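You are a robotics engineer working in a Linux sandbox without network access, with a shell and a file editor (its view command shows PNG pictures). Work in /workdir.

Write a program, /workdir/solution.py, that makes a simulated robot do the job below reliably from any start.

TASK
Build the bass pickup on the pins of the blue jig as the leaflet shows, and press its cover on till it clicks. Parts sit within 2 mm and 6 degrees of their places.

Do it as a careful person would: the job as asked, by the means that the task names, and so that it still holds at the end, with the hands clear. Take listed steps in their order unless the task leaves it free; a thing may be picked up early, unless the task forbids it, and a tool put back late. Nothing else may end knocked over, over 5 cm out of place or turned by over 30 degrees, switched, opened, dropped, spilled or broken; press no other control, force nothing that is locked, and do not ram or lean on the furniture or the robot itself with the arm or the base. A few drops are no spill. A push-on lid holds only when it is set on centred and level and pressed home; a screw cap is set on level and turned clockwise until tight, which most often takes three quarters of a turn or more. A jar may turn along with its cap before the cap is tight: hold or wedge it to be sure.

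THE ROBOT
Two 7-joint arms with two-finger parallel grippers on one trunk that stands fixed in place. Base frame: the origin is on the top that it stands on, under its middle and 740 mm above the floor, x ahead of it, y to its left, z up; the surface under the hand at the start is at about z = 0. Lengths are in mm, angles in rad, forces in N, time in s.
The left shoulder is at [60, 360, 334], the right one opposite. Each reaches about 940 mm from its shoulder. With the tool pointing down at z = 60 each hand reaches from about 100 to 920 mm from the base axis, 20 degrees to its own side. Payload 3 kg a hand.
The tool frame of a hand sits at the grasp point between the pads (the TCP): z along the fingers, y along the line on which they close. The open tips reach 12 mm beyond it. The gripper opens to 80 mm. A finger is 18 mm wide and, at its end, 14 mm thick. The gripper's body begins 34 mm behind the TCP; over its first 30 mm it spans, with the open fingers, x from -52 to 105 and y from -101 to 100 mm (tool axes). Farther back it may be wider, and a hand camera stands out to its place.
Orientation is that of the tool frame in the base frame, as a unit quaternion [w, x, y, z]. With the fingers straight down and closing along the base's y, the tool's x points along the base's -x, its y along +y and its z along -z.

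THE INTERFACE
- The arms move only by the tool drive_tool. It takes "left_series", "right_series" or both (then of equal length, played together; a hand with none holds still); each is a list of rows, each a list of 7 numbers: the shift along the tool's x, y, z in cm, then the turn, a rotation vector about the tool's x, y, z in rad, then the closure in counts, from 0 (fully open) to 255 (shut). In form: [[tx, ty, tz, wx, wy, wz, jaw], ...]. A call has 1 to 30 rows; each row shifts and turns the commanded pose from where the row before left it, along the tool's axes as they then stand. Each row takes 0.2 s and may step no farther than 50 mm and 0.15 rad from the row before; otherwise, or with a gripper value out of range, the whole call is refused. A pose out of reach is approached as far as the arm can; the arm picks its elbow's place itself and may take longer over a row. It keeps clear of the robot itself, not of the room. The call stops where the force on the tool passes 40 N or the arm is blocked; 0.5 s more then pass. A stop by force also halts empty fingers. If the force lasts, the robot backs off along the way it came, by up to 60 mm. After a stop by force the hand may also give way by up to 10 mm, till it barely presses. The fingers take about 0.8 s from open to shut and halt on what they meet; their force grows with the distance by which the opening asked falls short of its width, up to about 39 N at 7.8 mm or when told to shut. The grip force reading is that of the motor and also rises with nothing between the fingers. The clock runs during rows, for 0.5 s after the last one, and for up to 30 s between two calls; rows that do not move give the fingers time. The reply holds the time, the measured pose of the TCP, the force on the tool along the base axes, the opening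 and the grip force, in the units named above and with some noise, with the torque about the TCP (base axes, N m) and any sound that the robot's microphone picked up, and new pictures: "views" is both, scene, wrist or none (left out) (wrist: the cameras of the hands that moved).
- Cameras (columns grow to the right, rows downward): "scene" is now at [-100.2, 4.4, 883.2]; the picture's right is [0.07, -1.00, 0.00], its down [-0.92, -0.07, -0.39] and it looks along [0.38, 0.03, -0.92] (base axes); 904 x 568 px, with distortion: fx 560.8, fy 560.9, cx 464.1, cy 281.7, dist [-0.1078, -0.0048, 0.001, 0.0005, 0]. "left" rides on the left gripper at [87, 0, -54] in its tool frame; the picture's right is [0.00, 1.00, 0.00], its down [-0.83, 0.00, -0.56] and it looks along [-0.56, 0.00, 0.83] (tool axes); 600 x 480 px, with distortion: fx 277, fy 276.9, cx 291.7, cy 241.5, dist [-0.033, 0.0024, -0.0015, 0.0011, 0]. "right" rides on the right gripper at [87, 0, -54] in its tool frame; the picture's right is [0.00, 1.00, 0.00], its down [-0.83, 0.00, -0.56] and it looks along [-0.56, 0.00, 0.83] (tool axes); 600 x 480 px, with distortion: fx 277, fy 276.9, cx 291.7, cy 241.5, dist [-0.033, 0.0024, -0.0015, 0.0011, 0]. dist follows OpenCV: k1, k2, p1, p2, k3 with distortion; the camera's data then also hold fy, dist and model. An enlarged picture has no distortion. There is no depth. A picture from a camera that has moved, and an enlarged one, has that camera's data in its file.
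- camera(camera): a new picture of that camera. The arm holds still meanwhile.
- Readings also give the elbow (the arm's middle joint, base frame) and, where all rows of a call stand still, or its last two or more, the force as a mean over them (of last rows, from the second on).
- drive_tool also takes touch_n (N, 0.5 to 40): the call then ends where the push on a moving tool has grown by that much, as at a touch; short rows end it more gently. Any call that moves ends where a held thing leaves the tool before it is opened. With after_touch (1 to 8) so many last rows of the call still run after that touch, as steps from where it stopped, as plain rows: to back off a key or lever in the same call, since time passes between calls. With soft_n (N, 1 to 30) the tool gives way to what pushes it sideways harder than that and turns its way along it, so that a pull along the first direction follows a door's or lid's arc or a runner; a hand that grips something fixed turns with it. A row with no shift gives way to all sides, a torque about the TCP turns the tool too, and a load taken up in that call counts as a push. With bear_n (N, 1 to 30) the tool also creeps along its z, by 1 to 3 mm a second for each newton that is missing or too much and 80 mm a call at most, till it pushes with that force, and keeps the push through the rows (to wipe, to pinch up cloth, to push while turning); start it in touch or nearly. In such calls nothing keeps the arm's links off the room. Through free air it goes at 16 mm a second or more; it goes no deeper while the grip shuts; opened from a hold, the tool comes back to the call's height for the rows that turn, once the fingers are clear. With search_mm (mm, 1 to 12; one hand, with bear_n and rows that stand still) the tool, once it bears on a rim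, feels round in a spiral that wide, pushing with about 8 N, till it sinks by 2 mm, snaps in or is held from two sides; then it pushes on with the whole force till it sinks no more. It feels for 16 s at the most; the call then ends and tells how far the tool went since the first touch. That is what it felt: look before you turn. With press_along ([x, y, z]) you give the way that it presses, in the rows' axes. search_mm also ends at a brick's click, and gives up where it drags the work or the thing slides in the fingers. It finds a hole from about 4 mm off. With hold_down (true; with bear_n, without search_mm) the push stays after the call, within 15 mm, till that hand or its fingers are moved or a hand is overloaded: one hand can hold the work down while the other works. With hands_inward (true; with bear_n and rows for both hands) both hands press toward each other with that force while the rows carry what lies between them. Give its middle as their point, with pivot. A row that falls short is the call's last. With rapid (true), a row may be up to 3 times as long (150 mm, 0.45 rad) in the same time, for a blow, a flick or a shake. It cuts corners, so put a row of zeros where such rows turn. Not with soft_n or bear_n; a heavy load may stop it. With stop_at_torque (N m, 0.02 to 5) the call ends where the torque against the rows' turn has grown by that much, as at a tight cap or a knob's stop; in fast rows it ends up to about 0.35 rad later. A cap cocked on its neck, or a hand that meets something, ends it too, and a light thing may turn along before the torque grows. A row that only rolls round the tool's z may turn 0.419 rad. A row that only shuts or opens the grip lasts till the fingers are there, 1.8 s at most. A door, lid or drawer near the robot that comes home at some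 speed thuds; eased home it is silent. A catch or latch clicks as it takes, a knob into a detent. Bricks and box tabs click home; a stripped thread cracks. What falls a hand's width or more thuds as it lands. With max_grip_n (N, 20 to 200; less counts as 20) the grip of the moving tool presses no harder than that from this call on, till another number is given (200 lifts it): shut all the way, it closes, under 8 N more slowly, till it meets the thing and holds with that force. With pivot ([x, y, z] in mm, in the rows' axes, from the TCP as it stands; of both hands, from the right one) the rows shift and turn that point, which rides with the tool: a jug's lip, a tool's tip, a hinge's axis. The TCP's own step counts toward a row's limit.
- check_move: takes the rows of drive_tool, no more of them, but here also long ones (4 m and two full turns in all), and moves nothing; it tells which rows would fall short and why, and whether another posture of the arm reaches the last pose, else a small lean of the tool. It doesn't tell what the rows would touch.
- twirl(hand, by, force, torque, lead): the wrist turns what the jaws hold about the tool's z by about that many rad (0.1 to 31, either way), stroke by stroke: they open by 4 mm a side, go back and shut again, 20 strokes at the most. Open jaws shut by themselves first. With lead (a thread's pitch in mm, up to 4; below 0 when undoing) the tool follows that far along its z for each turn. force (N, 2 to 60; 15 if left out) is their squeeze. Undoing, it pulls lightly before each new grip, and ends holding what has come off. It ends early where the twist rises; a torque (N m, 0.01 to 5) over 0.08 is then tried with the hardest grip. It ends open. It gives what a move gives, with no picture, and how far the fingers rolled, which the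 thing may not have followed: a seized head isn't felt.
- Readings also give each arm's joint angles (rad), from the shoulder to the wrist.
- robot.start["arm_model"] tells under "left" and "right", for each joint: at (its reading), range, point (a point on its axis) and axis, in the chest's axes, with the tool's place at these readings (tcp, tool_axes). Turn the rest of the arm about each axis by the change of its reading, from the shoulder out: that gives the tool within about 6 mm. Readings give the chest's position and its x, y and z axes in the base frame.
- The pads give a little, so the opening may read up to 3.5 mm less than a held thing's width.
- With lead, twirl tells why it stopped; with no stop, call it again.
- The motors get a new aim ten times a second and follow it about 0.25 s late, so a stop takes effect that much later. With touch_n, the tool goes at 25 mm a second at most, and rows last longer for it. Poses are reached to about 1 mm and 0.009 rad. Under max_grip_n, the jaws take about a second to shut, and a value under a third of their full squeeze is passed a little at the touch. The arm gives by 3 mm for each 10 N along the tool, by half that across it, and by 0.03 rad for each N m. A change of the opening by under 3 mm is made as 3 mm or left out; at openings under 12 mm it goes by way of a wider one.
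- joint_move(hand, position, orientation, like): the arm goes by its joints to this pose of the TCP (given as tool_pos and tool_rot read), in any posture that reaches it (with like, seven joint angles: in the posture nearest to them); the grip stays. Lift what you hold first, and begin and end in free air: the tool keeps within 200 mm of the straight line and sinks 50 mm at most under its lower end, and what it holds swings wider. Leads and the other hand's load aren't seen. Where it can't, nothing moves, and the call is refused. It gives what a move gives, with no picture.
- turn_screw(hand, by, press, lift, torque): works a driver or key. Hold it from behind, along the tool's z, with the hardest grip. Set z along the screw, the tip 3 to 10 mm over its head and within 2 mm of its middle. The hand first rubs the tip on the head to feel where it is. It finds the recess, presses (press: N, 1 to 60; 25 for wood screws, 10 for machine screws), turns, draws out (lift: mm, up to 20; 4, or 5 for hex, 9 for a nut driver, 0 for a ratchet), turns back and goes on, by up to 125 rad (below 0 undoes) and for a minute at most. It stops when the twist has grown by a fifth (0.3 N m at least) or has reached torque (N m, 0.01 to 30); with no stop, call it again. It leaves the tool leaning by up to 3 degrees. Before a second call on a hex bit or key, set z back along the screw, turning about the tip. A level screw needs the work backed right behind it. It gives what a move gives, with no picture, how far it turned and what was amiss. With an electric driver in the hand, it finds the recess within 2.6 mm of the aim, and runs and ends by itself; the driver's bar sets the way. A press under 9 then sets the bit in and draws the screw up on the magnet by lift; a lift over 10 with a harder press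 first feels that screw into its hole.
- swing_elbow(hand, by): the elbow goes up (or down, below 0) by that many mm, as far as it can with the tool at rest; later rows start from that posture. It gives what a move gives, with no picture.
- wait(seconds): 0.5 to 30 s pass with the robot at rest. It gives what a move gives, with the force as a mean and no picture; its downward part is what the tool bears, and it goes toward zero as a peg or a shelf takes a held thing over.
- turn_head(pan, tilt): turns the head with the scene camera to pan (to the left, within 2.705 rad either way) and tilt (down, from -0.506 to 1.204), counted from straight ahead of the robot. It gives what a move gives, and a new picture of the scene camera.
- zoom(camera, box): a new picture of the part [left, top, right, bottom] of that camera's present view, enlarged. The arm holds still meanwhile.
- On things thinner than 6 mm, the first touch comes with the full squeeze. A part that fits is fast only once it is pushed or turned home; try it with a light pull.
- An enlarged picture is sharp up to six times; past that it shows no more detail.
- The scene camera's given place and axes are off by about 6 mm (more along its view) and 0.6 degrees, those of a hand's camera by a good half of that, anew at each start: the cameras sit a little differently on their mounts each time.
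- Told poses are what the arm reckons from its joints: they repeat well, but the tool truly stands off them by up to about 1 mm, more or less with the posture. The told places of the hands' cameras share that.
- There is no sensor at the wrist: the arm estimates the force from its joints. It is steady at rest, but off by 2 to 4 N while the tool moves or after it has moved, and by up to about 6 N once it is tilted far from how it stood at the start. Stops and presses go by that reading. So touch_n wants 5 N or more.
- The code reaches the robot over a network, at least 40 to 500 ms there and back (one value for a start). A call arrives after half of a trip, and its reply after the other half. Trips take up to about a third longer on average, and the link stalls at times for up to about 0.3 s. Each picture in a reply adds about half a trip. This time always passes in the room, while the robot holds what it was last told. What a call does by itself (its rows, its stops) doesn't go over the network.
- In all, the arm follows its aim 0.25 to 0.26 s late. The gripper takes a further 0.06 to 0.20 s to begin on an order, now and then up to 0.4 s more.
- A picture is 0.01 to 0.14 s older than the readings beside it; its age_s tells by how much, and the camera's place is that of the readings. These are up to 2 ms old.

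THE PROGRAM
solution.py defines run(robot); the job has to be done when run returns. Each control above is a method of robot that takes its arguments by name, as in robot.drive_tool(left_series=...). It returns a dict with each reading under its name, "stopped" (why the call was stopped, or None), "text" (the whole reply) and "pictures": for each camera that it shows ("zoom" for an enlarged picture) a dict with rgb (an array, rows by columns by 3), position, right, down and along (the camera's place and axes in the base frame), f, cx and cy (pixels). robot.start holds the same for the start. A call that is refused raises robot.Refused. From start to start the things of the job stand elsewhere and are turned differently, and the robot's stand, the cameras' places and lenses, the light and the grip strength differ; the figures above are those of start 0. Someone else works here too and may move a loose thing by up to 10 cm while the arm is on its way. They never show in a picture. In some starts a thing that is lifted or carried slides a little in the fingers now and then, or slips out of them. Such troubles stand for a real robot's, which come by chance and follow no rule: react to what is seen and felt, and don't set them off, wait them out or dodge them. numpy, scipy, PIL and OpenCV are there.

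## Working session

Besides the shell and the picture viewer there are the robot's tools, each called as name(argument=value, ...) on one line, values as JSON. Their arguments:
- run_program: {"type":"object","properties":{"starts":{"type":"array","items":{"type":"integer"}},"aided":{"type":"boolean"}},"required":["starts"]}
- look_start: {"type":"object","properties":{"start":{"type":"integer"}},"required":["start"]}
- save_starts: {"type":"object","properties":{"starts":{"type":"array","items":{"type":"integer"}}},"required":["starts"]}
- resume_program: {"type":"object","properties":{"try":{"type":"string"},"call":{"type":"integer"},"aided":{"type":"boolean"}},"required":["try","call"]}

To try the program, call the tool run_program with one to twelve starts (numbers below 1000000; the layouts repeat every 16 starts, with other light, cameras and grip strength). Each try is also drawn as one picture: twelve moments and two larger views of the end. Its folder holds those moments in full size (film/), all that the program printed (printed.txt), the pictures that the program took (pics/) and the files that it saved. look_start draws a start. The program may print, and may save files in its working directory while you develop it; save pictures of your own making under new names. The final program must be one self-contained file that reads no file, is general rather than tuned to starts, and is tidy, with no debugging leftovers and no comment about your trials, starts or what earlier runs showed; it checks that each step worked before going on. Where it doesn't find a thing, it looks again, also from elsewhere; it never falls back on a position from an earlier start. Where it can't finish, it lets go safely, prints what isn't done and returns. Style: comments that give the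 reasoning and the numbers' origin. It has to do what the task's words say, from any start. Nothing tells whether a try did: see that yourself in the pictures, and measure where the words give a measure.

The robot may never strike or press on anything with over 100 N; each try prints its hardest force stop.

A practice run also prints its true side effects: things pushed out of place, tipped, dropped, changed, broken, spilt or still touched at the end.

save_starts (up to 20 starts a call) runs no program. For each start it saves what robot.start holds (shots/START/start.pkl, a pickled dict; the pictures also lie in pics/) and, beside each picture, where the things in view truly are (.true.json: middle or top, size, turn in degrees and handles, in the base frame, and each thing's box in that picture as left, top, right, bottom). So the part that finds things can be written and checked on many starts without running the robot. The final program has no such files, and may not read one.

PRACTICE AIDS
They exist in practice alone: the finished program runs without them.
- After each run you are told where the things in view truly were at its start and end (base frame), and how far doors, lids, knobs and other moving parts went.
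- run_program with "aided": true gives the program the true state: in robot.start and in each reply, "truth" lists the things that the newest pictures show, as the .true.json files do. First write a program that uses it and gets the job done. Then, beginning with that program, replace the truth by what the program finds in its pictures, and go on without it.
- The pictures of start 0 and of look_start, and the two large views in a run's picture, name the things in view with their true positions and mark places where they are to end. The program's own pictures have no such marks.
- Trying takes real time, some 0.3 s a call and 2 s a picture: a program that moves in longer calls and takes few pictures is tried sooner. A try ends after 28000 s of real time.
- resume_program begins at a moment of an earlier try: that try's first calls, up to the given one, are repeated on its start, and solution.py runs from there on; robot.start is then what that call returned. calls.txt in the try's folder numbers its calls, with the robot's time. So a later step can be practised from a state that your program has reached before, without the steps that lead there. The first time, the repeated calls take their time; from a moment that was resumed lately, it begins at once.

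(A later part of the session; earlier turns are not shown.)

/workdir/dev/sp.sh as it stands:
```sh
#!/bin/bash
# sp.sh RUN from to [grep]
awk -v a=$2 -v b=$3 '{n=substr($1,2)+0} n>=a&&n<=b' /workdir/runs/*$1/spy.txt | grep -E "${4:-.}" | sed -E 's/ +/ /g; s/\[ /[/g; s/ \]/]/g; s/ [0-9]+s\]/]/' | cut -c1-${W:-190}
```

```bash
cd /workdir; cat dev/parts/70_plan*
```

```text
# ---------------------------------------------------------------- choosing how to take a part
class Seat(namedtuple("Seat", "shape base place entry tips offsets")):
    """Where a part goes: place is in the axes of the thing it sits on. Its underside is entry mm
    over that place when it can first meet a rim. On its way there the fingertips are tips mm over
    its underside, and at one of the offsets from its middle."""

    @property
    def at(self):
        return self.base.at @ pose(self.place)


# A way to get at a thing: the tool's pose on it, the width that the pads meet there (0 where the
# shut fingertips slide it), the opening on the way down, and how many mm the tips press down.
Grip = namedtuple("Grip", "bias tool width opening press", defaults=[0])
# A grip, the arm and its posture HOVER mm above, and the pose that the thing is to be brought to.
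Move = namedtuple("Move", "cost thing grip arm posture goal seated", defaults=[False])
# The width that the pads meet, and where along a part they may. Only the baseplate's end posts
# are high enough to grip.
GRIPS = {PLATE: (52.4, (38, -38)), SPACER: (6.8, (0, 20, -20, 37, -37)),
         MAGNET: (13.2, (0, 20, -20, 35, -35)), COIL: (23.7, (0, 19, -19, 32, -32)),
         POLE: (9.4, (0, 3.5, -3.5, 5.5, -5.5)), COVER: (57.2, (0, 20, -20, 38, -38))}
# The leans, in degrees, between which the gripper's body keeps off the table while its tips are on it.
LOW, STEEP = -33, 51
LEANS = (0, 15, -15, 30, -28, 45, STEEP, 55, 60, 65)      # the last three serve high on a pole
# From where a hand faces a thing's long side, in degrees round it.
SQUARE, ASLANT = (90, 270), (55, 125, 235, 305)
EASY = 2.0                                # the most that an easy grip costs; a leaning one costs 1 more
PRESS = 2.5                               # mm of the arm's give, which are about 8 N


def fingertips(ground, yaw, offset, tips, lean):
    """The tool's pose with the fingertips' lowest edge tips mm over a level pose, and offset mm
    from it on the side away from the camera. A leaning pad grips near its low corner."""
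    corner = -np.clip(lean / (30 * DEG), -1, 1) * 6
    height = tips + (9 - abs(corner)) * abs(np.sin(lean))
    return ground @ flat(0, 0, yaw) @ hand_pose((offset, 0, height), 0, lean) @ pose((-corner, 0, -TIP))


def hand_gaps(tools, solids):
    """A quick test of the gripper's body alone: its gap to the robot's fixed parts, or 0 where it
    comes too near to those or to the room."""
    balls = np.array([np.c_[apply(tool, LINKS[6][:, :3]), LINKS[6][:, 3]] for tool in tools])
    own = gaps(balls, KEEP_OFF)
    return own * (own > LEAST_GAP) * (solids.ball_gaps(balls) > 3)


class Planner:
    """Finds the next move for a part: straight to its seat if an upright grip serves at both
    ends, else first to an open spot, carried or, where no grip fits, dragged."""

    def __init__(self, room, arms):
        self.room, self.arms = room, arms
        self.spots = np.zeros((0, 2))     # where the table was seen to be bare
        self.failed = []                  # tool poses at which something went wrong
        self.ghosts = []                  # things that a close look did not bear out

    def doubted(self, thing):
        return sum(ghost.shape is thing.shape and apart(ghost.at, thing.at) < 12 for ghost in self.ghosts)

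    def failures_at(self, thing):
        return sum(apart(tool, pose(thing.middle)) < 10 + thing.shape.size[0] / 2 for tool in self.failed)

    def penalty(self, tool):
        """A cost that steers away from failed poses: it halves within 6 mm or 0.3 rad of one."""
        return sum(2.5 / (1 + (apart(tool, failed) / 6) ** 2 + (between(tool, failed)[3:] ** 2).sum() / 0.3 ** 2)
                   for failed in self.failed if apart(tool, failed) < 40)

    def grips(self, thing, heights, offsets, leans, yaws=(0, 180)):
        """The grips that have room, best first."""
        shape, ground, solids, found = thing.shape, thing.ground, self.room.solids(thing), []
        standing_pole, lying_pole = (shape is POLE and thing.upright == up for up in (True, False))
        if standing_pole:
            # Any side will do; close by another thing or the robot, only those in line with that.
            near = min((t for t in self.room.things if t.shape is not POLE),
                       key=lambda t: Solids([t.body]).box_gaps(thing.at, POLE.boxes)[0])
            away = off_column(ground)
            line, step = (np.arctan2(*away[::-1]), 7.5) if np.linalg.norm(away) < 135 else (yaw_of(near.at), 22.5)
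            ground, yaws = flat(*ground[:2, 3], line, ground[2, 3]), np.arange(0, 360, step)
        for offset, tips, lean in itertools.product(offsets, heights, leans):
            tool = fingertips(LEVEL, 0, offset, tips, lean * DEG)
            # 5 mm of a pole's axis have to lie between the pads, 1.5 mm in from their edges.
            x, _, z = apply(inverse(tool), np.outer(np.arange(0.8, 23), (0, 0, 1))).T
            if standing_pole and ((abs(x) < 7.5) & (z < TIP - 1.5)).sum() < 5:
                continue
            tools = [ground @ flat(0, 0, yaw * DEG) @ tool for yaw in yaws]
            for yaw, tool, own in zip(yaws, tools, hand_gaps(tools, solids)):
                # A lying pole may be taken by its ends, or askew: the closing pads turn it.
                end_on, askew = lying_pole and yaw % 180 == 90, lying_pole and yaw % 90 > 0
                width = GRIPS[shape][0] if thing.upright or lying_pole and not end_on else shape.size[2]
                # The fingers come down 1.5 to 4 mm wide of each side.
                down, span = [shifted(tool, z=z) for z in (0, 10, 20)] if own else [], width + 3 + 8 * askew
                gap = own and not (end_on and offset) and solids.box_gaps(down, finger_boxes(width, span)).min()
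                if gap > 1:
                    # A part that reaches toward the camera is seen better.
                    bias = (abs(offset) - offset / 3) / shape.size[0] + abs(lean * DEG) + 0.2 * max(5 - gap, 0)
                    bias += 0.03 * (tips - min(heights)) + (end_on or askew) + squeeze(own) / 2 + self.penalty(tool)
                    found.append(Grip(bias, tool, width, span + min(2 * (gap - 1), 5)))
        return sorted(found, key=lambda grip: grip.bias)

    def reach(self, arm, tool, solids):
        """The posture above a tool pose from which the arm gets down to it, and its cost. A
        camera that leans low starts from higher up, where it sees distances well."""
        found = arm.best_postures([tool, shifted(tool, z=HOVER + 110 * max(-tool[2, 0], 0))], solids)
        return (found[0][1], found[1]) if found else (None, np.inf)

    def best_move(self, thing, grips, goals):
        """The cheapest move by either arm, or None. goals(move, hold) gives a further cost and a
        pose for the thing when it is held so."""
        solids, moves, best, least = self.room.solids(thing), [], None, np.inf
        for grip, arm in itertools.product(grips[:600], self.arms):
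            posture, cost = self.reach(arm, grip.tool, solids) if len(moves) < 32 else (None, 0)
            if posture is not None:
                cost += grip.bias + 0.25 * min(abs(posture - arm.joints).max(), 2) + 0.3 * arm.parked
                moves.append(Move(cost, thing, grip, arm, posture, None))
        for move in sorted(moves, key=lambda m: m.cost):
            if move.cost < least:
                extra, goal = goals(move, inverse(move.grip.tool) @ thing.at)
                cost = np.inf if goal is None else move.cost + extra
                if cost < least and move.arm.may_reach(move.posture, move.grip.tool):
                    best, least = move._replace(goal=goal, cost=cost), cost
        return best

    def seat_grips(self, thing, seat):
        return self.grips(thing, [seat.tips], seat.offsets, [0])

    def to_seat(self, thing, seat):
        """A move by an upright grip straight to the seat."""
        solids, known = self.room.solids(thing), {}
        # What the better arm pays at the seat is paid in any case; only the rest is worth a detour.
        tools = [fingertips(seat.at, yaw, seat.offsets[0], seat.tips + seat.entry / 2, 0) for yaw in (0, np.pi)]
        easiest = min(5, *(self.reach(arm, tool, solids)[1] for arm in self.arms for tool in tools))

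        def goals(move, hold):
            # Every part fits either way round, and a pole with any turn about its axis.
            spun = yaw_of(hand_pose((0, 0, 0), 0) @ hold) if thing.shape is POLE else 0
            ways = []
            for yaw in (0, np.pi):
                goal = seat.at @ flat(0, 0, yaw + spun)
                tool = goal @ inverse(hold)
                key = move.arm, *np.round(tool[:3], 1).ravel()
                if key not in known:
                    known[key] = self.reach(move.arm, shifted(tool, z=seat.entry / 2), solids)
                above, cost = known[key]
                if above is not None:
                    extra = 1.5 * max(cost - easiest, 0) + 0.1 * abs(above - move.posture).max()
                    ways.append((extra + self.penalty(tool), goal))
            return min(ways, key=lambda way: way[0], default=(0, None))

        move = thing.upright and self.best_move(thing, self.seat_grips(thing, seat), goals)
        return move and move._replace(seated=True)

    def open_spot(self, arm, posture, thing, hold, rest, serves=lambda goal: True):
        """A pose for a held thing that serves, resting as given on an open spot that this arm
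        reaches; or None."""
        solids = self.room.solids(thing)
        balls = np.c_[self.spots, np.tile((5, thing.shape.size.max() / 2), (len(self.spots), 1))]
        room = self.room.solids(thing, floor=-200).ball_gaps(balls[:, None])
        # Both arms work best midway between the robot and the leaflets.
        x, y = self.spots.T
        awkward = np.hypot(x - 310, y - 0.2 * arm.model.shoulder[1]) + np.maximum(x - 350, 0)
        order = np.argsort(awkward + 6 * np.maximum(40 - room, 0))
        for spot in self.spots[order[room[order] > 20]][:90:3]:
            ways = []
            for yaw in np.arange(0, 360, 30) * DEG:
                goal = flat(*spot, yaw) @ rest
                tools = [goal @ inverse(hold)]
                if abs(rest[2, 2]) < 0.7:     # a pole that is put down lying has to be stood up from there
                    tools.append(fingertips(flat(*spot, yaw), 0, 5, 1, STEEP * DEG))
                if hand_gaps(tools, solids).all() and solids.box_gaps(tools, finger_boxes(0, 30)).min() > 3:
                    postures, costs = zip(*(self.reach(arm, tool, solids) for tool in tools))
                    if np.isfinite(sum(costs)):
                        cost = sum(costs) + 0.1 * abs(postures[0] - posture).max() + self.penalty(tools[0])
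                        ways.append((cost, goal))
            for _, goal in sorted(ways, key=lambda way: way[0]):
                if serves(goal):
                    return goal
        return None

    def carried(self, thing, seat=None):
        """A move by any grip to an open spot; for a seat, to one from where it is easier to get to."""
        start, known = thing.at, {}

        def onward(at):
            key = *np.round(at[:2, 3]), round(yaw_of(at) / DEG) % 180 * (thing.shape is not POLE)
            if key not in known:
                thing.at = at
                move, thing.at = self.to_seat(thing, seat), start
                known[key] = move.cost if move else np.inf
            return known[key]

        def serves(goal):
            return not (seat and thing.upright) or onward(goal) < max(onward(start) - 2, EASY)

        def goals(move, hold):
            return 0, self.open_spot(move.arm, move.posture, thing, hold, thing.rest, serves)

        heights, yaws = [3.5], (0, 180)
        if thing.shape is POLE:
            heights, yaws = [8, 12, 15] if thing.upright else [1.5, 3], (0, 22, 90, 158, 180, 202, 270, 338)
        elif thing.perched:
            heights = np.arange(3.5, thing.shape.size[2 if thing.upright else 1] - 2, 2)
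        elif not thing.upright:
            return None
        return self.best_move(thing, self.grips(thing, heights, GRIPS[thing.shape][1], LEANS, yaws), goals)

    def stood_up(self, thing, _=None):
        """Taken at one end of the hand's lean and set down at the other, a lying pole is 6 degrees
        from upright; it rights itself from up to 17."""
        def goals(move, hold):
            turned = hand_pose((0, 0, 0), 0, LOW * DEG) @ hold
            low_end = apply(turned, [(0, 0, 0), (0, 0, POLE.size[2])])
            x, y, z = low_end[low_end[:, 2].argmin()]
            return 0, self.open_spot(move.arm, move.posture, thing, hold, shifted(turned, -x, -y, 0.4 - z))

        if thing.shape is POLE and not (thing.upright or thing.perched):
            return self.best_move(thing, self.grips(thing, [1], [5], [STEEP]), goals)

    def dragged(self, thing, seat):
        """A move that slides a part with the shut fingertips to where a grip fits. That takes the
        gripper's short side, not its long one, near whatever was in the way. The tips push from
        behind or, where they have no room, press on the top. Pressed at the far edge of its top,
        a part that stands on its narrow side tips over on the way."""
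        if thing.shape in (POLE, PLATE):
            return None
        solids, start, grips = self.room.solids(thing), thing.at, []
        ground = flat(*thing.middle[:2], yaw_of(start))
        side = apply(inverse(ground), thing.corners())[:, 1].max()
        top = thing.middle[2] + thing.shape.size[2 if thing.upright else 1] / 2
        # As (lean, offset, whether on top). 6 mm down its side, a leaning finger's face lies about
        # as far from its pad's point. On top, an upright finger stands 5 mm forward, off whatever
        # is behind the part; one that leans by 25 degrees has its low edge 3.6 mm before that point.
        ways = [(lean, side + 11.5 + 0.1 * lean, False) for lean in (0, -8, -16, -25)]
        ways += [(lean, 0 if lean else -5, True) for lean in (0, -8, -16, -25)]
        if not thing.upright:
            ways = [(-25, 5 - side, True)]
        for yaw, (lean, offset, on_top) in itertools.product(SQUARE, ways):
            tool = fingertips(ground, yaw * DEG, offset, top if on_top else top - 6, lean * DEG)
            gap = hand_gaps([tool], solids)[0] and solids.box_gaps(tool, finger_boxes(0))[0]
            if gap > 1:
                grips.append(Grip(0.04 * abs(lean) + 1.5 * on_top + self.penalty(tool), tool, 0, 0, PRESS * on_top))
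        tight = min(solids.box_gaps(shifted(start, z=3), thing.shape.boxes)[0] - 0.5, 4)

        def goals(move, hold):
            spread = 90 if move.grip.press and thing.upright else 30
            slides = itertools.product(range(25, 160, 15), range(-spread, spread + 1, 15))
            for far, way in sorted(slides, key=lambda slide: slide[0] + 0.3 * abs(slide[1])):
                step = far * flat(0, 0, yaw_of(move.grip.tool) + way * DEG)[:2, 0]
                path = [shifted(start, *(step * share)) for share in np.linspace(0, 1, far // 6)]
                tools = [at @ inverse(hold) for at in path]
                if (solids.box_gaps([shifted(at, z=3) for at in path], thing.shape.boxes).min() > tight
                        and solids.box_gaps(tools, finger_boxes(0)).min() > 1 and hand_gaps(tools, solids).all()):
                    # It may lag behind the fingers, so a grip has to fit 10 mm short of the end, too.
                    fits = True
                    for thing.at in (shifted(ground, *step), shifted(ground, *step - 10 * unit(step))):
                        fits = fits and self.seat_grips(thing, seat)
                    thing.at = start
                    if fits and move.arm.best_postures(tools[::3], solids):
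                        return 0, path[-1]
            return 0, None

        return self.best_move(thing, sorted(grips, key=lambda grip: grip.bias), goals)

    def coaxed(self, thing, seat):
        """A part that has caught on a rim of its seat leans away from that rim. The shut
        fingertips press on its top and slide it 3 mm that way."""
        if thing.shape in (POLE, PLATE) or not thing.upright or apart(thing.at, seat.at) > 4:
            return None
        _, width, height = thing.shape.size
        top = thing.middle[2] + height / 2 + abs(thing.at[2, :2]) @ (14.5, min(9, width / 2))
        tools = [fingertips(flat(*thing.middle[:2], yaw_of(thing.at)), yaw * DEG, 0, top, 0) for yaw in SQUARE]
        move = self.best_move(thing, [Grip(self.penalty(tool), tool, 0, 0, PRESS) for tool in tools],
                              lambda *_: (0, shifted(thing.at, *3 * unit(thing.at[:2, 2]))))
        return move and move._replace(seated=True)

    def glanced(self, thing, _=None):
        """A move that only brings a camera over a part: seen from close by, it may offer a grip."""
        ground = flat(*thing.middle[:2], 0, thing.corners()[:, 2].max())
        grips = [Grip(abs(lean), fingertips(ground, yaw * DEG, 20, 10, lean), 0, 0)
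                 for lean in (0, STEEP * DEG) for yaw in range(0, 360, 30)]
        return not thing.exact and self.best_move(thing, grips, lambda *_: (0, thing.at))

    def next_move(self, seat):
        """The next move toward getting a part onto this seat."""
        # The nearest go first, which clears the way to the others; those that gave trouble last.
        things = sorted(self.room.loose(seat.shape),
                        key=lambda t: apart(t.at, seat.base.at) + 1000 * (self.failures_at(t) + self.doubted(t)))
        if not things:
            raise Setback(f"no loose {seat.shape.name} is in sight")
        # One that has fallen on the jig is in the way of the others.
        things = [t for t in things if t.perched and t.middle[2] > JIG.size[2] and not self.doubted(t)] or things
        for thing in things:
            # A dear move is weighed against detours.
            moves = []
            for detour, way in ((0, self.coaxed), (0, self.to_seat), (-1, self.stood_up), (2, self.carried),
                                (3, self.dragged), (50, self.glanced)):
                move = all(cost > EASY + detour for cost, _ in moves) and way(thing, seat)
                if move:
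                    moves.append((move.cost + detour, move))
            if moves:
                return min(moves, key=lambda priced: priced[0])[1]
        # Nothing gets at any of them: clear away what lies round the first.
        for thing in sorted(self.room.loose(*GRIPS), key=lambda t: apart(t.at, things[0].at)):
            gap = apart(thing.at, things[0].at)
            move = thing not in things and gap < 150 and self.carried(thing)
            if move and apart(move.goal, things[0].at) > gap + 30:
                return move
        raise Setback(f"no grip fits the {seat.shape.name}")
```

```bash
cd /workdir; cat runs/055_start117/printed.txt; W=200 dev/sp.sh 055_start117 0 2000 | tail -22; echo; cat runs/055_start121/printed.txt; grep -n "40 N" runs/055_start121/spy.txt | cut -c1-250
```

```text
[159] DROP coil at [144. -47.  56.]: [('und coil', [145.0, -47.0, 7.0], 179, 0)]
[159] fitting the coil: the coil slipped out of the fingers
[417] DROP pole at [292.  84.  72.]: [('le piece', [311.0, 83.0, 5.0], 86, 90)]
[417] fitting the pole: the pole slipped out of the fingers
[432] fitting the pole: no grip fits the pole
[446] not done: DEV no grip fits the pole, and the steps after it
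[407] fit examine pole pic 407 sup 0.88 d [0.41 0.27 0.33 0. 0.01 0.] at [268.19 103.46 0.33 0. 0.01 0.]
[407] PLAN pole [268. 103.] seat right lean -0 yaw 90 open 17.4 cost 0.3 to [328. 20.] q [1.15 0.38 0. 2.36 0. 0.4 -0.43] 1.1s
[410] drive {'touch_n': 8} off [0.06 -0.11 0.33 0.16 0. -0.12] F [-0.3 -0.8 2.7] T [-0.01 0.05 0.03] z 29.0
[411] took pole w 8.2 hold [0.04 0.19 28.87 180. -0.17 -89.6]
[417] DROP pole at [292. 84. 72.]: [('le piece', [311.0, 83.0, 5.0], 86, 90)]
[417] fitting the pole: the pole slipped out of the fingers
[426] FIND {'block': 1, 'cover': 1, 'pole': 1} -> bl(254,-188|64) co(442,62|71) poL(312,81|71) 1.6s
[426] PERCHED []
[426] PLAN pole [312. 81.] LYING drag right lean -0 yaw 0 open 0.0 cost 0.8 to [300. 81.] q [1.02 0.39 -0. 2.33 0. 0.42 1.02] 1.1s
[431] fit examine pole pic 431 sup 0.86 d [-0.57 1.16 -0.83 3.1 -0.05 0.] at [299.52 83.16 5.33 2.34 89.94 -1.15]
[431] fit examine pole pic 431 sup 0.59 d [-0.1 0.25 0.43 -0.01 0.05 0.] at [308.95 81.43 0.43 -0.01 0.05 -0.39]
[431] fit examine pole pic 431 sup 0.85 d [-0.5 1.07 -0.78 2.85 -0.05 0.] at [299.61 83.08 5.2 1.8 89.95 -1.44]
[432] fit examine cover pic 432 sup 0.84 d [4.69 2.19 2.47 0.02 0.11 -0.3] at [440.47 61.98 0.9 0.04 -0.17 153.79]
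[432] fitting the pole: no grip fits the pole
[441] FIND {'block': 1, 'cover': 1, 'pole': 1} -> bl(254,-188|66) co(442,62|73) poL(312,81|72) 1.8s
[441] PERCHED []
[441] PLAN pole [312. 81.] LYING drag right lean -0 yaw 0 open 0.0 cost 0.8 to [300. 81.] q [1.02 0.39 -0. 2.33 0. 0.42 1.02] 1.2s
[445] fit examine pole pic 445 sup 0.84 d [-0.45 1.32 -0.07 3.33 -0.03 -0.] at [299.31 83.24 5.22 2.29 89.95 -1.47]
[445] fit examine pole pic 445 sup 0.58 d [-0.88 0.62 0.01 0.02 0.01 0.] at [309.2 81.72 0.01 0.02 0.01 -0.43]
[445] fit examine pole pic 445 sup 0.83 d [-0.5 0.31 -0.11 -1.46 -0.03 -0.] at [299.32 83.24 5.2 -0.87 89.97 -4.64]
[446] fit examine cover pic 446 sup 0.84 d [3.69 1.79 2.14 0.03 0.08 -0.28] at [440.3 62. 0.59 0.05 -0.19 153.79]
[446] not done: DEV no grip fits the pole, and the steps after it

[66] DROP spacer at [389. -73.  70.]: [('e spacer', [407.0, -75.0, 14.0], -53, 159)]
[66] fitting the spacer: the spacer slipped out of the fingers
[176] DROP magnet at [ 308. -300.   56.]: [('r magnet', [308.0, -300.0, 4.0], -167, 0)]
[176] fitting the magnet: the magnet slipped out of the fingers
[226] DROP coil at [311.  -7.  80.]: [('und coil', [268.0, -12.0, 7.0], -118, 0)]
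[226] fitting the coil: the coil slipped out of the fingers
[354] DROP pole at [358. -67.  80.]: [('le piece', [352.0, -35.0, 37.0], -59, 0), ('le piece', [412.0, -34.0, 5.0], 
[354] fitting the pole: the pole slipped out of the fingers
[651] the pickup is built and its cover has clicked
326:[606 1082s]    drive_tool left stopped in row 2 (left hand): the force on the tool passed its limit at 40 N (the readings are from after the stop); the commanded pose is now the measured one F [1.1, 0.3, 5.0] w 7.9
```

```bash
cd /workdir; W=220 dev/sp.sh 055_start121 592 612; grep "scene corr" runs/055_start117/spy.txt; ls runs/055_start117/pics | grep -E "^4[234].*png"; cat dev/s9.py; cat dev/rep.py
```

```text
[593] PLAN pole [244. -63.] seat left lean -0 yaw -90 open 17.4 cost 0.9 to [326. 22.] q [1.16 0.3 0. 2.52 -0. 0.33 -0.41] 1.1s
[601] fit examine pole pic 601 sup 0.81 d [0.05 0.17 0.42 0.05 0.02 -0.] at [244.81 -63.3 0.42 0.05 0.02 0.]
[601] fit examine pole pic 601 sup 0.81 d [0.05 0.17 0.42 0.05 0.02 -0.] at [244.81 -63.3 0.42 0.05 0.02 0.]
[601] fit examine pole pic 601 sup 0.15 d [-0.02 -0.64 0.04 -3.82 0. 0.] at [238.58 -67.58 4.72 177.98 90. 172.19]
[602] fit examine block pic 602 sup 1.00 d [-1.05 -0.37 -0.34 0.14 -0.34 -0.28] at [251.99 -192.5 -0.4 0.04 -0.22 89.83]
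[602] PLAN pole [245. -63.] seat left lean -0 yaw -90 open 17.4 cost 0.4 to [326. 22.] q [1.16 0.29 0. 2.51 -0. 0.33 -0.41] 1.1s
[605] drive {'touch_n': 8} off [-0.2 0.19 -0.08 0.16 -0. 0.12] F [1.6 -0.3 1.3] T [-0.11 0.03 0.01] z 29.5
[606] drive_tool left stopped in row 2 (left hand): the force on the tool passed its limit at 40 N (the readings are from after the stop); the commanded pose is now the measured one F [1.1, 0.3, 5.0] w 7.9
[606] took pole w 7.9 hold [0.9 0.2 30.98 -179.95 0.15 89.84]
[610] fit check_hold pole pic 610 sup 1.00 d [-0.16 0.73 0.56 2.71 0.29 0.] at [325.31 22.68 74.59 2.83 -0.01 0.32]
[611] fit check_base coil pic 611 sup 0.96 d [0.52 0.01 1.04 -0. -0.02 -0.16] at [326.99 -5.84 30.87 -0. -0.02 90.26]
[612] drive {'touch_n': 12} off [0.12 0.06 -0.17 -0.08 0.06 -0.02] F [0.1 -0.5 -0.3] T [-0.18 -0.06 -0.03] z 78.5
[20 19s]  scene corr [ 8.69 -5.55 -0.    0.    0.    0.43] jig [340.61  -7.6    0.67   0.17  -0.1   90.  ]
420_zoom.png
421_zoom.png
429_zoom.png
"""python3 dev/s9.py files : what the planner has for stuck states"""
import sys; ARGS=sys.argv[1:]
exec(open('/workdir/dev/s8.py').read())
def stuck(f):
    d=pickle.load(open(f,'rb')); room,arms,P=made_up(d['seed']); SH={s.name:s for s in COUNTS}
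    for t,(nm,at,fitted) in zip(room.things,d['things']): t.at,t.fitted=at,fitted
    return room,arms,P,room.things[d['i']],Seat(SH[d['seat'][0]],room.things[d['seat'][1]],*d['seat'][2:])
if sys.argv[0].endswith('s9.py'):
  for f in ARGS:
    room,arms,P,th,seat=stuck(f); print(f[-18:],info(room,th),'spots',len(P.spots))
    for way in (P.to_seat,P.carried,P.dragged):
        t0=time.time(); m=way(th,seat); print("%.0fs"%(time.time()-t0),'    ',way.__name__,m and ('%.1f'%m.cost,m.arm.side,p6(m.goal)[[0,1,5]].round()))
"""replay of a survey's scene map: rep(run, n) -> eyes, table, state"""
exec(open('/workdir/dev/ov.py').read().split("if __name__")[0])
import json
class Fake:
    class Refused(Exception): pass
    def __init__(s,r,st):
        s.r=r; s.start=st['start']; s.n=st['n']
        s.calls=[int(l.split()[0]) for l in open(rundir(r)+'/calls.txt') if l.split()[-1]=='zoom']
    def zoom(s,camera,box):
        s.n=min(c for c in s.calls if c>s.n); f=png(s.r,s.n)
        p=json.load(open(f[:-3]+'json')); p['rgb']=cv2.imread(f)[:,:,::-1].copy(); return dict(pictures=dict(zoom=p))
def rep(r,n):
    st=pickle.load(open(rundir(r)+'/survey%d.pkl'%n,'rb')); robot=Fake(r,st); job=Job(robot)
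    def T(d):
        t=Thing(SH[d['shape']],d['at']); t.exact,t.fitted,t.perched,t.support=d['exact'],d['fitted'],d['perched'],d['support']; return t
    job.room.things=[T(d) for d in st['things']]; job.planner.ghosts=[T(d) for d in st['ghosts']]
    job.room.fallen={SH[k]:v for k,v in st['fallen'].items()}
    job.eyes.scene,job.eyes.centre,job.eyes.doubt=st['scene'],st['centre'],0.
    job.arms[0].readings.update(st['rd'])
    for a,m in zip(job.arms,st['mounts']):
        a.mount=m; a.travel=lambda g: None; a.readings[a.side+'_joint angles']=PARKED.copy()
    table=next(job.eyes.maps()); job.eyes.maps=lambda: iter([table])
    return job,table
def crop(view,c,r=90,s=3):
    uv=view.pixels(np.array([[c[0]+a*r,c[1]+b*r,0] for a in(-1,1) for b in(-1,1)],float))
    lo,hi=np.maximum(uv.min(0),0).astype(int),uv.max(0).astype(int); return lo,hi
```

```bash
cd /workdir; cat dev/s8.py; cat dev/parts/50_room*
```

```text
"""python3 dev/s8.py from to : the planner on made-up layouts"""
__name__='y'
exec(open('/workdir/dev/s5.py').read())
import collections
REL=collections.defaultdict(list)
for n in range(16,32):
    room,_,_=world(n); jig=room.loose(JIG)[0]
    for t in room.loose(*GRIPS): REL[t.shape].append((t.middle-jig.middle)[:2])
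def made_up(seed):
    r=np.random.default_rng(seed); n=16+seed%16
    room,arms,P=world(n); jig=room.loose(JIG)[0]; bl=room.loose(BLOCK)[0]
    P.spots=np.vstack([P.spots]+[t.middle[:2] for t in room.loose(*GRIPS)])
    room.things=[jig,bl]; fx=Solids([(a,b,0) for a,b,_ in room.fixtures])
    for shape in (PLATE,COVER,COIL,MAGNET,SPACER,POLE):
        for _ in range(COUNTS[shape]):
            while True:
                xy=jig.middle[:2]+REL[shape][r.integers(len(REL[shape]))]+r.normal(size=2)*30
                yaw=(-90+r.normal()*15)*DEG if shape is SPACER else r.uniform(0,2*np.pi)
                t=Thing(shape,flat(*xy,yaw)@(lying(POLE) if shape is POLE and r.random()<.05 else LEVEL))
                g=lambda ts: min([Solids([o.body]).box_gaps(t.at,t.shape.boxes)[0] for o in ts]+[99])
                col=[Solids([t.body]).ball_gaps(np.array([[[*c,3,0]]]))[0] for c in COLUMNS]
                rel=xy-jig.middle[:2]
                if (g(room.things[2:])>r.choice([3,15,25],p=[.1,.3,.6]) and g(room.things[:2])>r.choice([2,15],p=[.3,.7]) and fx.box_gaps(t.at,t.shape.boxes)[0]>(7 if shape is POLE else 15)
                    and col[0]>(65 if shape is MAGNET else 100) and min(col[1:])>(97 if shape is POLE else 120) and xy[0]>40 and -390<rel[1]<260 and rel[0]<200): break
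            t.exact=True; room.things.append(t)
    P.spots=P.spots[P.spots[:,0]>150]
    P.spots=P.spots[room.solids(floor=-200).ball_gaps(np.c_[P.spots,np.tile((3,0),(len(P.spots),1))][:,None])>10]
    P.spots=np.vstack([P.spots]+[t.middle[:2] for t in room.loose(*GRIPS)])
    return room,arms,P
def info(room,th):
    return '%s %s%s yaw %.0f fix %.0f near %s'%(th.shape.name,th.middle[:2].round(),'' if th.upright else ' LYING',yaw_of(th.ground)/DEG,Solids([(a,b,0) for a,b,_ in room.fixtures]).box_gaps(th.at,th.shape.boxes)[0],sorted((round(Solids([(t.at,t.shape.boxes,0)]).box_gaps(th.at,th.shape.boxes)[0]),t.shape.name) for t in room.things if t is not th)[:2])
def play(seed,only=None):
    room,arms,P=made_up(seed); jig=room.loose(JIG)[0]; jig.fitted=True; g=seats(jig); th=None; out=[]; T0=time.time(); extra=''
    while True:
        try: seat=g.send(th)
        except StopIteration: break
        why=None
        for k in range(14):
            try: m=P.next_move(seat)
            except Setback as e: why='STUCK'; break
            th=m.thing
            if m.seated: break
            extra+=th.shape.name[:2]+('c ' if m.grip.width else 'D ')
            th.at=m.goal
            if th.shape is POLE and abs(th.at[2,2])>.7: th.at=flat(*th.middle[:2])
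        else: why='LOOP'
        if why:
            th=min(room.loose(seat.shape),key=lambda t:apart(t.at,seat.at)); out.append('\n   %s %s'%(why,info(room,th)))
            pickle.dump(dict(seed=seed,things=[(t.shape.name,t.at,t.fitted) for t in room.things],i=room.things.index(th),seat=(seat.shape.name,room.things.index(seat.base),*seat[2:])),open('/workdir/dev/stuck/%d_%s%d.pkl'%(seed,th.shape.name,len(out)),'wb'))
        th.at=seat.base.at@pose(seat.place); th.fitted=True
    print(seed,seed%16,'%.0fs'%(time.time()-T0),extra,*out,flush=True)
if len(sys.argv)>2 and sys.argv[0].endswith('s8.py'):
    for seed in range(*map(int,sys.argv[1:])): play(seed)
# ---------------------------------------------------------------- what the hands must keep off
LEVEL = np.eye(4)
TIP = 12.0                                # how far the fingertips reach beyond the TCP


def lying(shape):
    """The pose of a part that has fallen on its side, from the spot under its middle."""
    _, width, height = shape.size
    if shape is POLE:
        return pose((-height / 2, 0, width / 2), (0, 90 * DEG, 0))
    return pose((0, height / 2, width / 2), (90 * DEG, 0, 0))


class Thing:
    """A thing in the room."""

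    def __init__(self, shape, at):
        self.shape, self.at = shape, at
        self.support = 0.0                # how well its outline matched when it was last measured
        self.exact = False                # a hand's camera has measured it from close by
        self.fitted = False               # it is the jig, or sits at its place on it
        self.perched = False              # it lies on other things, at any height and tilt

    @property
    def middle(self):
        return apply(self.at, (0, 0, self.shape.size[2] / 2))

    @property
    def upright(self):
        return self.at[2, 2] > 0.7

    @property
    def ground(self):
        """The pose under its middle, in the plane that it rests on."""
        return self.at @ inverse(self.rest)

    @property
    def rest(self):
        """How it stands or lies on that ground."""
        return LEVEL if self.upright else lying(self.shape)

    @property
    def body(self):
        return self.at, self.shape.boxes, 0

    def corners(self, at=None):
        box = self.shape.size * (MIRRORS / (2, 2, 1))
        return apply(self.at if at is None else at, np.vstack([box, box * (1, 1, 0)]))

    def overlaps(self, other):
        """Whether its middle lies on the other's ground; two cameras may differ by 10 mm on that."""
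        gap = Solids([other.body]).ball_gaps(np.array([[[*self.middle[:2], 1, 0]]]))[0]
        return gap < (8 if other.shape is self.shape is POLE else 1.5)

    def crossed(self, poses, views):
        """The pose at which it looks in each view as it does at that view's own pose."""
        rays = [unit(self.corners(at) - view.eye) for at, view in zip(poses, views)]

        def misses(step):
            corners = self.corners(moved(poses[0], step))
            return np.ravel([np.cross(ray, corners - view.eye) for ray, view in zip(rays, views)])

        return moved(poses[0], least_squares(misses, np.zeros(6)).x)

    def measure(self, views, hiders, radius, turn):
        """Look for it within radius and turn, resting as before. Whether it was found."""
        if self.shape is POLE:
            turn *= 0 if self.upright else 4
        plumb = abs(self.at[2, :3]) > 0.7
        # A long part's height shows in its apparent length; a pole's does not.
        height, tilt, reach = (self.shape.size.max() / 30, 4, 2.0) if self.perched else (0.5, 0.15, 1.0)
        doubt = np.r_[np.where(plumb, height, 3), np.where(plumb, turn / DEG + 0.01, tilt)]
        guesses = [sweep(self.shape, self.at, views[0], hiders, radius, turn)]
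        # The second round starts at about the right height, where both ends of the outline match.
        for _ in range(2 if self.perched and len(views) > 1 else 0):
            poses = [sweep(self.shape, guesses[-1], view, hiders, radius, turn) for view in views]
            guesses.append(self.crossed(poses, views))
        at, self.support = best_fit(self.shape, guesses, doubt, views, hiders, reach)
        # A pole's flanks mirror the table, so less of its outline shows.
        found = self.support > (0.35 if self.shape is POLE else 0.55)
        if found:
            self.at = at
        return found


class Solids:
    """A set of boxes, given as (pose, boxes in its axes, mm to grow them by in plan)."""

    def __init__(self, bodies):
        self.axes = np.array([at[:3, :3] for at, boxes, _ in bodies for _ in boxes])
        self.middles = np.vstack([apply(at, boxes.mean(1)) for at, boxes, _ in bodies])
        self.halves = np.vstack([(boxes[:, 1] - boxes[:, 0]) / 2 + grown * (1 - at[2, :3] ** 2)
                                 for at, boxes, grown in bodies])

    def ball_gaps(self, balls):
        """Least gap to each set of spheres (sets, n, 4)."""
        local = (balls[..., :3] @ self.axes.transpose(1, 0, 2).reshape(3, -1)).reshape(*balls.shape[:2], -1, 3)
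        beyond = abs(local - np.einsum("mi,mij->mj", self.middles, self.axes)) - self.halves
        return (outside(beyond).min(2) - balls[..., 3]).min(1)

    def box_gaps(self, poses, boxes):
        """Least gap to the boxes for each of their poses. It is taken along the axes of either
        box, which may understate the gap but never overstates it."""
        poses = np.reshape(poses, (-1, 4, 4))
        halves = (boxes[:, 1] - boxes[:, 0]) / 2
        turn = poses[:, None, :3, :3].swapaxes(2, 3) @ self.axes
        offset = (self.middles - poses[:, None, :3, 3]) @ poses[:, :3, :3]
        offset = offset[:, :, None] - boxes.mean(1)
        mine = abs(offset) - halves - self.halves[:, None] @ abs(turn).swapaxes(2, 3)
        theirs = abs(offset @ turn) - self.halves[:, None] - halves @ abs(turn)
        return np.maximum(outside(mine), outside(theirs)).min((1, 2))

    def settled(self, spot, length, width):
        """Where a rectangle comes to rest that falls on a level pose: on that plane over all the
        boxes under it which is lowest at its middle."""
        feet = np.array([(x, y, 0) for x in np.linspace(-0.48, 0.48, 15) * length
                         for y in np.linspace(-0.45, 0.45, 3) * width])
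        heights = np.arange(-0.5, 50)
        probes = [(x, y, z, 0) for x, y, _ in apply(spot, feet) for z in heights]
        inside = self.ball_gaps(np.array(probes)[:, None]).reshape(len(feet), -1) < 0
        tops = (inside * (heights + 0.5)).max(1)
        # Nothing stays on a slope of more than 0.8; a narrow thing rolls level instead.
        slopes = [(-0.8, 0.8), (-0.8, 0.8) if width > 10 else (0, 0), (0, None)]
        a, b, z = linprog((0, 0, 1), -(feet + (0, 0, 1)), -tops, bounds=slopes).x
        return spot @ pose((0, 0, z), (np.arctan(b), -np.arctan(a), 0))


def ways_to_rest(seen, eye, others):
    """The things that a fallen part may truly be, if an eye takes it for this one: on its foot or
    its side, and on the table or, farther up the sight line, wherever it would settle on others."""
    shape, middle = seen.shape, seen.middle
    solids = Solids([layer(0)] + [t.body for t in others])
    for rest in (LEVEL, lying(shape)) if shape in (COIL, MAGNET, POLE) else [seen.rest]:
        length, width, height = np.ptp(seen.corners(rest), axis=0)
        width += 14 * (width > 30)        # a broad part may lean on its very edge, which is unsure
        for lift in range(0, 48, 4):
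            x, y, _ = middle + (eye - middle) * (lift + height / 2 - middle[2]) / (eye[2] - middle[2])
            spot = flat(x, y, yaw_of(seen.ground))
            ground = solids.settled(spot, length, width) if lift else spot
            thing = Thing(shape, ground @ rest)
            thing.perched = lift > 0
            if abs(ground[2, 3] - lift) < 3 and (lift or not any(map(thing.overlaps, others))):
                yield thing


def outside(beyond):
    """Signed distance from a box, given how far a point lies beyond its faces along each axis."""
    return np.sqrt((np.maximum(beyond, 0) ** 2).sum(-1)) + np.minimum(beyond.max(-1), 0)


def finger_boxes(inner, outer=None):
    """The room that both fingers take between two openings, in the tool's axes. A finger is 18
    by 14 at its end and thickens from 5 mm behind the TCP."""
    a, b = inner / 2, (inner if outer is None else outer) / 2
    boxes = np.array([[(-9, a, -5), (9, b + 14.5, TIP)], [(-9.5, a + 4, -14), (9.5, b + 19, -5)],
                      [(-10, a + 4, -24), (10, b + 23, -14)], [(-11, a, -36), (11, b + 28, -24)]])
    return np.vstack([boxes, np.sort(boxes * (1, -1, 1), axis=1)])


def layer(top):
    """A solid that fills everything below this height."""
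    return LEVEL, np.array([[(-2000, -2000, -500), (2000, 2000, top)]]), 0


class Room:
    """The things on the table, and the fixtures round them as (pose, boxes, mm they may be off)."""

    def __init__(self):
        self.things, self.fixtures = [], []
        self.fallen = {}                  # for the shapes of parts that fell: where the last one did

    def lose(self, thing):
        self.things = [t for t in self.things if t is not thing]
        self.fallen[thing.shape] = thing.at

    def loose(self, *shapes):
        return [t for t in self.things if t.shape in shapes and not t.fitted]

    def solids(self, *but, floor=-2.5):
        """The table is taken 2.5 mm low: unlike the things on it, its place is sure."""
        return Solids([layer(floor)] + self.fixtures + [t.body for t in self.things if t not in but])

    def hiders(self, *but):
        return [(t.at, t.shape.boxes) for t in self.things if t not in but]
```

```bash
cd /workdir; cat dev/parts/75_eyes*; cat runs/055_start118/printed.txt
```

```text
# ---------------------------------------------------------------- keeping track of the room
# What lies about, big things first: what is found hides and rules out what is looked for later.
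COUNTS = {JIG: 1, BLOCK: 1, COVER: 1, PLATE: 1, COIL: 2, MAGNET: 1, SPACER: 2, POLE: 8}
TABLE = (-20, -1000), (680, 520)


def patch(xs, ys):
    """The corners of a rectangle on the table."""
    return np.array([(x, y, 0) for x in xs for y in ys], float)


class Eyes:
    """Keeps the room up to date: roughly by the scene camera, finely by the hands' cameras."""

    def __init__(self, robot, room, arms, planner):
        self.robot, self.room, self.arms, self.planner = robot, room, arms, planner
        self.scene = np.eye(4)            # from the told scene camera to the true one, in plan
        self.doubt = 25.0                 # 6 mm and 0.6 degrees, twice over, seen from 900 mm
        lens = robot.start["pictures"]["scene"]
        self.eye, along = np.array(lens["position"]), np.array(lens["along"])
        self.centre = (self.eye - along * self.eye[2] / along[2])[:2]   # of the work: where the head looks

    def calibrate(self, arm):
        """Find where the hand's camera truly sits, from how it sees its own open fingers."""
        fingers = OpenFingers()
        points = fingers.outline(None)[0]
        views = [arm.look(apply(arm.tool, points[points[:, 1] * side > 0]), 9) for side in SIDES]
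        for view in views:
            view.pose, view.eye, view.fingers = CAMERA, CAMERA[:3, 3], ()
        # Its told place is off by about 2 mm across its view and 5 mm along it: search five times that.
        guesses = [np.mean([sweep(fingers, pose(along * CAMERA[:3, 2]), view, [], 12, 0) for view in views], 0)
                   for along in np.arange(-24, 25, 3)]
        at, support = best_fit(fingers, guesses, (4, 4, 4, 0.35, 0.35, 0.35), views, (), 1.2)
        if support < 0.6:
            raise Setback(f"the {arm.side} camera does not make out its fingers")
        arm.mount = inverse(CAMERA) @ inverse(at) @ CAMERA

    # ---- from afar
    def scene_view(self, points=None):
        lens = self.robot.start["pictures"]["scene"]
        size, centre = np.array(lens["rgb"].shape[1::-1]), np.array([lens["cx"], lens["cy"]])
        low, high = size * 0, size
        if points is not None:
            ray = (View(lens, self.scene @ told_camera(lens)).pixels(points) - centre) / lens["f"]
            bend = lens["dist"][0] * np.minimum((ray ** 2).sum(1, keepdims=True), 1.5)
            uv = centre + ray * lens["f"] * (1 + bend)
            low, high = np.clip(uv.min(0), 0, size - 60), np.clip(uv.max(0), 60, size)
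        picture = self.robot.zoom(camera="scene", box=[*low.tolist(), *high.tolist()])["pictures"]["zoom"]
        return View(picture, self.scene @ told_camera(picture))

    def map(self, views):
        arms = [np.hstack(arm.model.spheres(arm.joints))[0] for arm in self.arms]
        return Map(views, *TABLE, self.centre, np.vstack([MAST[MAST[:, 2] < 400], BASES, *arms]))

    def maps(self):
        """The table as the scene camera sees it; then, for what the arms' bases hide from that
        one, as each hand sees it when it looks back at its base, and when it looks ahead."""
        for arm in self.arms:
            arm.travel(PARKED)
        tiles = [patch(xs, self.centre[1] + np.array(ys))
                 for xs in ((-10, 320), (280, 610)) for ys in ((-540, -30), (-110, 400))]
        table = self.map([self.scene_view(points) for points in tiles + [None]])
        self.room.fixtures = [(at, boxes, doubt + self.doubt) for at, boxes, doubt in table.fixtures()]
        self.planner.spots = table.spots()
        yield table
        back, ahead = (-np.pi, [(-20, 230), (190, 440)]), (0, [(350, 620)])
        for (turn, bands), arm in itertools.product((back, ahead), self.arms):
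            arm.set_opening(80)
            arm.travel(PARKED + np.eye(7)[6] * turn)
            views = [arm.look(patch(xs, arm.model.shoulder[1] + np.array(ys)), 0)
                     for xs in bands for ys in ((-350, -90), (-130, 130), (90, 350))]
            table = self.map(views)
            arm.travel(PARKED)
            yield table

    def survey(self, counts):
        """Find the loose things anew. One that a close look did not bear out is kept as something
        to steer round, but the search goes on as if it were missing."""
        before, tables = self.room.things, []
        things = [t for t in before if t.perched or t.fitted]

        def missing():
            return {shape: count - sum(t.shape is shape and not self.planner.doubted(t) for t in things)
                    for shape, count in counts.items()}

        for table in self.maps():
            self.planner.ghosts = [ghost for ghost in self.planner.ghosts if not table.is_bare(ghost)]
            wanted = missing()
            for thing in self.planner.ghosts:
                wanted[thing.shape] += wanted[thing.shape] > 0
            things += table.find(wanted, things)
            # What is not made out stays where it was last seen, unless the table is bare there.
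            for thing in before:
                gone = table.is_bare(thing) or any(map(thing.overlaps, things))
                if missing().get(thing.shape, 0) > 0 and not gone:
                    things.append(thing)
            self.room.things, before = things, []
            if max(missing().values()) <= 0:
                break
            tables.append(table)
        for shape, start in self.room.fallen.items():
            sure = [t for t in things if t.shape is not shape or not self.planner.doubted(t)]
            ways = [way for table in tables if missing()[shape] > 0 for way in table.fallen(shape, start, sure)]
            if ways:
                best = max(ways, key=lambda way: way[0] - 0.3 * self.planner.doubted(way[1]))
                self.room.things = things = sure + [best[1]]
                self.planner.ghosts = [ghost for ghost in self.planner.ghosts if ghost.shape is not shape]
        # A part's own place is a spot, too, once it is lifted.
        own = [t.middle[:2] for t in self.room.loose(*GRIPS) if not t.perched]
        self.planner.spots = np.vstack([self.planner.spots, *own])

    def find_jig(self):
        """Find the jig and measure it by hand; the difference corrects the scene camera."""
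        self.survey({JIG: 1})
        if not self.room.things:
            raise Setback("the jig is not in sight")
        jig = self.room.things[0]
        seen, arm = level(jig.at), self.view_from_side(jig, 60)
        for radius in (40, 4):
            view = arm.look(jig.corners(), radius)
            if not jig.measure([view], [], radius, 3 * DEG):
                raise Setback("the jig does not show from close by")
        jig.fitted = True
        self.scene = shifted(level(jig.at), z=seen[2, 3] - jig.at[2, 3]) @ inverse(seen)
        self.centre, self.doubt = jig.at[:2, 3], 0.0
        return jig

    # ---- from close by
    def view_from_side(self, thing, tips, yaws=SQUARE + ASLANT):
        """Bring a hand over a thing with its camera beside it, where heights show best."""
        solids, ways = self.room.solids(), []
        for arm, yaw in itertools.product(self.arms, yaws):
            posture, cost = self.planner.reach(arm, fingertips(level(thing.at), yaw * DEG, -15, tips, 0), solids)
            if posture is not None:
                cost += 0.3 * abs(posture - arm.joints).max() + 2 * arm.parked + 2 * (yaw in ASLANT)
                ways.append((cost, arm, posture))
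        if not ways:
            raise Setback("no hand gets a view of the jig")
        _, arm, posture = min(ways, key=lambda way: way[0])
        arm.other.travel(PARKED)
        arm.set_opening(80)
        arm.travel(posture)
        return arm

    def disbelieve(self, thing):
        self.room.things.remove(thing)
        self.planner.ghosts.append(thing)

    def look_aside(self, arm, thing):
        """A further view, if the hand gets to a place for it. One alone does not tell how high a
        part lies on others; 45 mm across it, the sight lines to its long edges cross at 20 degrees."""
        solids, across = self.room.solids(), thing.ground[:2, 1]
        ways = [arm.best_postures([shifted(arm.tool, *45 * side * across, 15)], solids) for side in SIDES]
        if not any(ways):
            return []
        arm.travel(min(filter(None, ways), key=lambda way: way[1])[0][0])
        return [arm.look(thing.corners(), 30)]

    def examine(self, arm, thing):
        """Measure a loose thing from above it, and with it those round it."""
        views, rough, ways = [arm.look(thing.corners(), 30)], thing.middle, [thing]
        if thing.shape in self.room.fallen and not thing.exact:
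            ways += ways_to_rest(thing, self.eye, [t for t in self.room.things if t is not thing])
        if any(way.perched for way in ways):
            views += self.look_aside(arm, thing)
        for radius in (11, 25):
            found = [way for way in ways if way.measure(views, self.room.hiders(thing), radius, 6 * DEG)]
            if found:
                break
        else:
            self.disbelieve(thing)
            raise Setback(f"the {thing.shape.name} is not where it was seen")
        # A pose that is free to rise and tilt matches a little better by that alone.
        best = max(found, key=lambda way: way.support - 0.05 * way.perched)
        thing.at, thing.perched = best.at, best.perched
        self.planner.ghosts = [ghost for ghost in self.planner.ghosts if apart(ghost.at, thing.at) > 12]
        error, thing.exact = (thing.middle - rough)[:2] * (not thing.exact), True
        near = [t for t in self.room.loose(*COUNTS) if not t.exact and apart(t.at, thing.at) < 60 + t.shape.size[0]]
        if near:
            view = arm.look(np.vstack([t.corners() for t in near]), 6)
        for other in near:
            other.at = shifted(other.at, *error * (np.hypot(*error) < 6))
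            if view.shows(other.corners()).mean() > 0.7:
                other.exact = other.measure([view], self.room.hiders(other), 6, 3 * DEG)

    def check_hold(self, arm):
        """Measure the held part in the fingers. It can slide along the pads and turn between them."""
        thing = arm.held
        view = arm.look(thing.corners(), 8)
        hiders = self.room.hiders(thing)
        # How far off it may be if it is as it was taken, and if it has slid.
        firm, loose = (((1.5, 1.5, 0.6, 1, 1, 0.01), (2, 2, 2, 3, 3, 0.01)) if thing.shape is POLE
                       else ((1.5, 1, 0.6, 1, 0.25, 1), (3, 1, 2, 1, 3, 1)))
        at, support = fit(thing.shape, view.tool @ arm.hold, firm, [view], hiders, 1.2)
        if support < 0.8:
            slides = itertools.product((0, -2.5, 2.5, -5, 5), (0, 2.5, 5), (0, -4, 4, -8, 8))
            guesses = [view.tool @ pose((x, 0, 8 + z), (0, turn * DEG, 0)) @ pose((0, 0, -8)) @ arm.hold
                       for x, z, turn in slides]
            slid = best_fit(thing.shape, guesses, loose, [view], hiders, 2.0)
            at, support = slid if slid[1] > support + 0.08 else (at, support)
        if support < 0.55:
            raise Setback(f"the {thing.shape.name} does not show in the fingers")
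        arm.hold = inverse(view.tool) @ at
        thing.at = arm.tool @ arm.hold

    def check_base(self, arm, base):
        """Measure what a part goes on. All that sits on the jig moves with it, since the looks
        differ by the errors of arm and camera."""
        view = arm.look(base.corners(), 6)
        hiders = self.room.hiders(base)
        guess = sweep(base.shape, level(base.at), view, hiders, 3, DEG)
        at, support = fit(base.shape, guess, (3, 3, 0.7, 0.2, 0.2, 2), [view], hiders, 0.8)
        if support < 0.55:
            raise Setback(f"the {base.shape.name} does not show on the jig")
        change = at @ inverse(base.at)
        for thing in self.room.things:
            if thing.fitted:
                thing.at = change @ thing.at

    def check_seat(self, thing, seat):
        """Measure a part that was let go over its place, and again from elsewhere if that leaves a
        doubt. Whether it sits there: a rim that it may have caught on lifts one side by 3 mm or more."""
        thing.at, thing.perched, sits = seat.at, True, None
        doubt = np.array((0.3, 0.3, 2, 1, 1, 0.01) if thing.shape is POLE else (0.6, 0.3, 1.5, 0.5, 2, 0.3))
        caught = [pose((0, 0, z)) for z in np.arange(0, seat.entry + 2, 2)]
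        caught += [pose((0, side, 1.5), (side * 3 / thing.shape.size[1], 0, 0)) for side in SIDES]
        for yaws in (SQUARE + ASLANT, ASLANT):
            arm = self.view_from_side(seat.base, 15, yaws)
            self.check_base(arm, seat.base)
            goal = seat.at
            view = arm.look(np.vstack([thing.corners(goal @ way) for way in caught]), 5)
            hiders = self.room.hiders(thing)
            at, support = fit(thing.shape, goal, doubt, [view], hiders, 1.2)
            if support < 0.8:
                raised = best_fit(thing.shape, [goal @ way for way in caught], 2 * doubt, [view], hiders, 2.0)
                at, support = raised if raised[1] > support + 0.08 else (at, support)
            if support > 0.55:
                thing.at = at
                sits = apart(at, goal) < 1.8 and abs(thing.corners() - thing.corners(goal))[:, 2].max() < 2
            if sits and support > 0.75:
                break
        if not sits:
            thing.exact = False
            self.room.fallen[thing.shape] = thing.at
        if sits is None and not thing.fitted:
            self.room.lose(thing)
        elif not sits and support < 0.8:
            # So weak a match may be with the baseplate's own long edges.
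            self.planner.ghosts.append(thing)
        return bool(sits)
[61] DROP baseplate at [ 370. -287.   61.]: [('aseplate', [371.0, -288.0, 18.0], 97, 10)]
[61] fitting the baseplate: the baseplate slipped out of the fingers
[165] DROP spacer at [ 375. -508.   66.]: [('e spacer', [375.0, -508.0, 4.0], 176, 0)]
[165] fitting the spacer: the spacer slipped out of the fingers
[276] DROP coil at [ 458. -434.   58.]: [('und coil', [458.0, -434.0, 7.0], -9, 0)]
[276] fitting the coil: the coil slipped out of the fingers
[296] fitting the coil: the arm cannot bring it there
[428] fitting the pole: the pole slipped out of the fingers
[494] fitting the pole: the fingers met something on their way down
[571] DROP pole at [ 220. -641.   62.]: [('le piece', [220.0, -641.0, 26.0], 98, 0), ('le block', [252.0, -592.0, 7.
[571] fitting the pole: the pole slipped out of the fingers
[607] fitting the pole: the fingers closed to 0.0 mm, which is not the pole
[671] fitting the pole: the fingers met something on their way down
[765] fitting the pole: the fingers closed to 0.0 mm, which is not the pole
[802] fitting the pole: the fingers met something on their way down
[963] fitting the pole: no grip fits the pole
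[973] not done: DEV no grip fits the pole, and the steps after it
```

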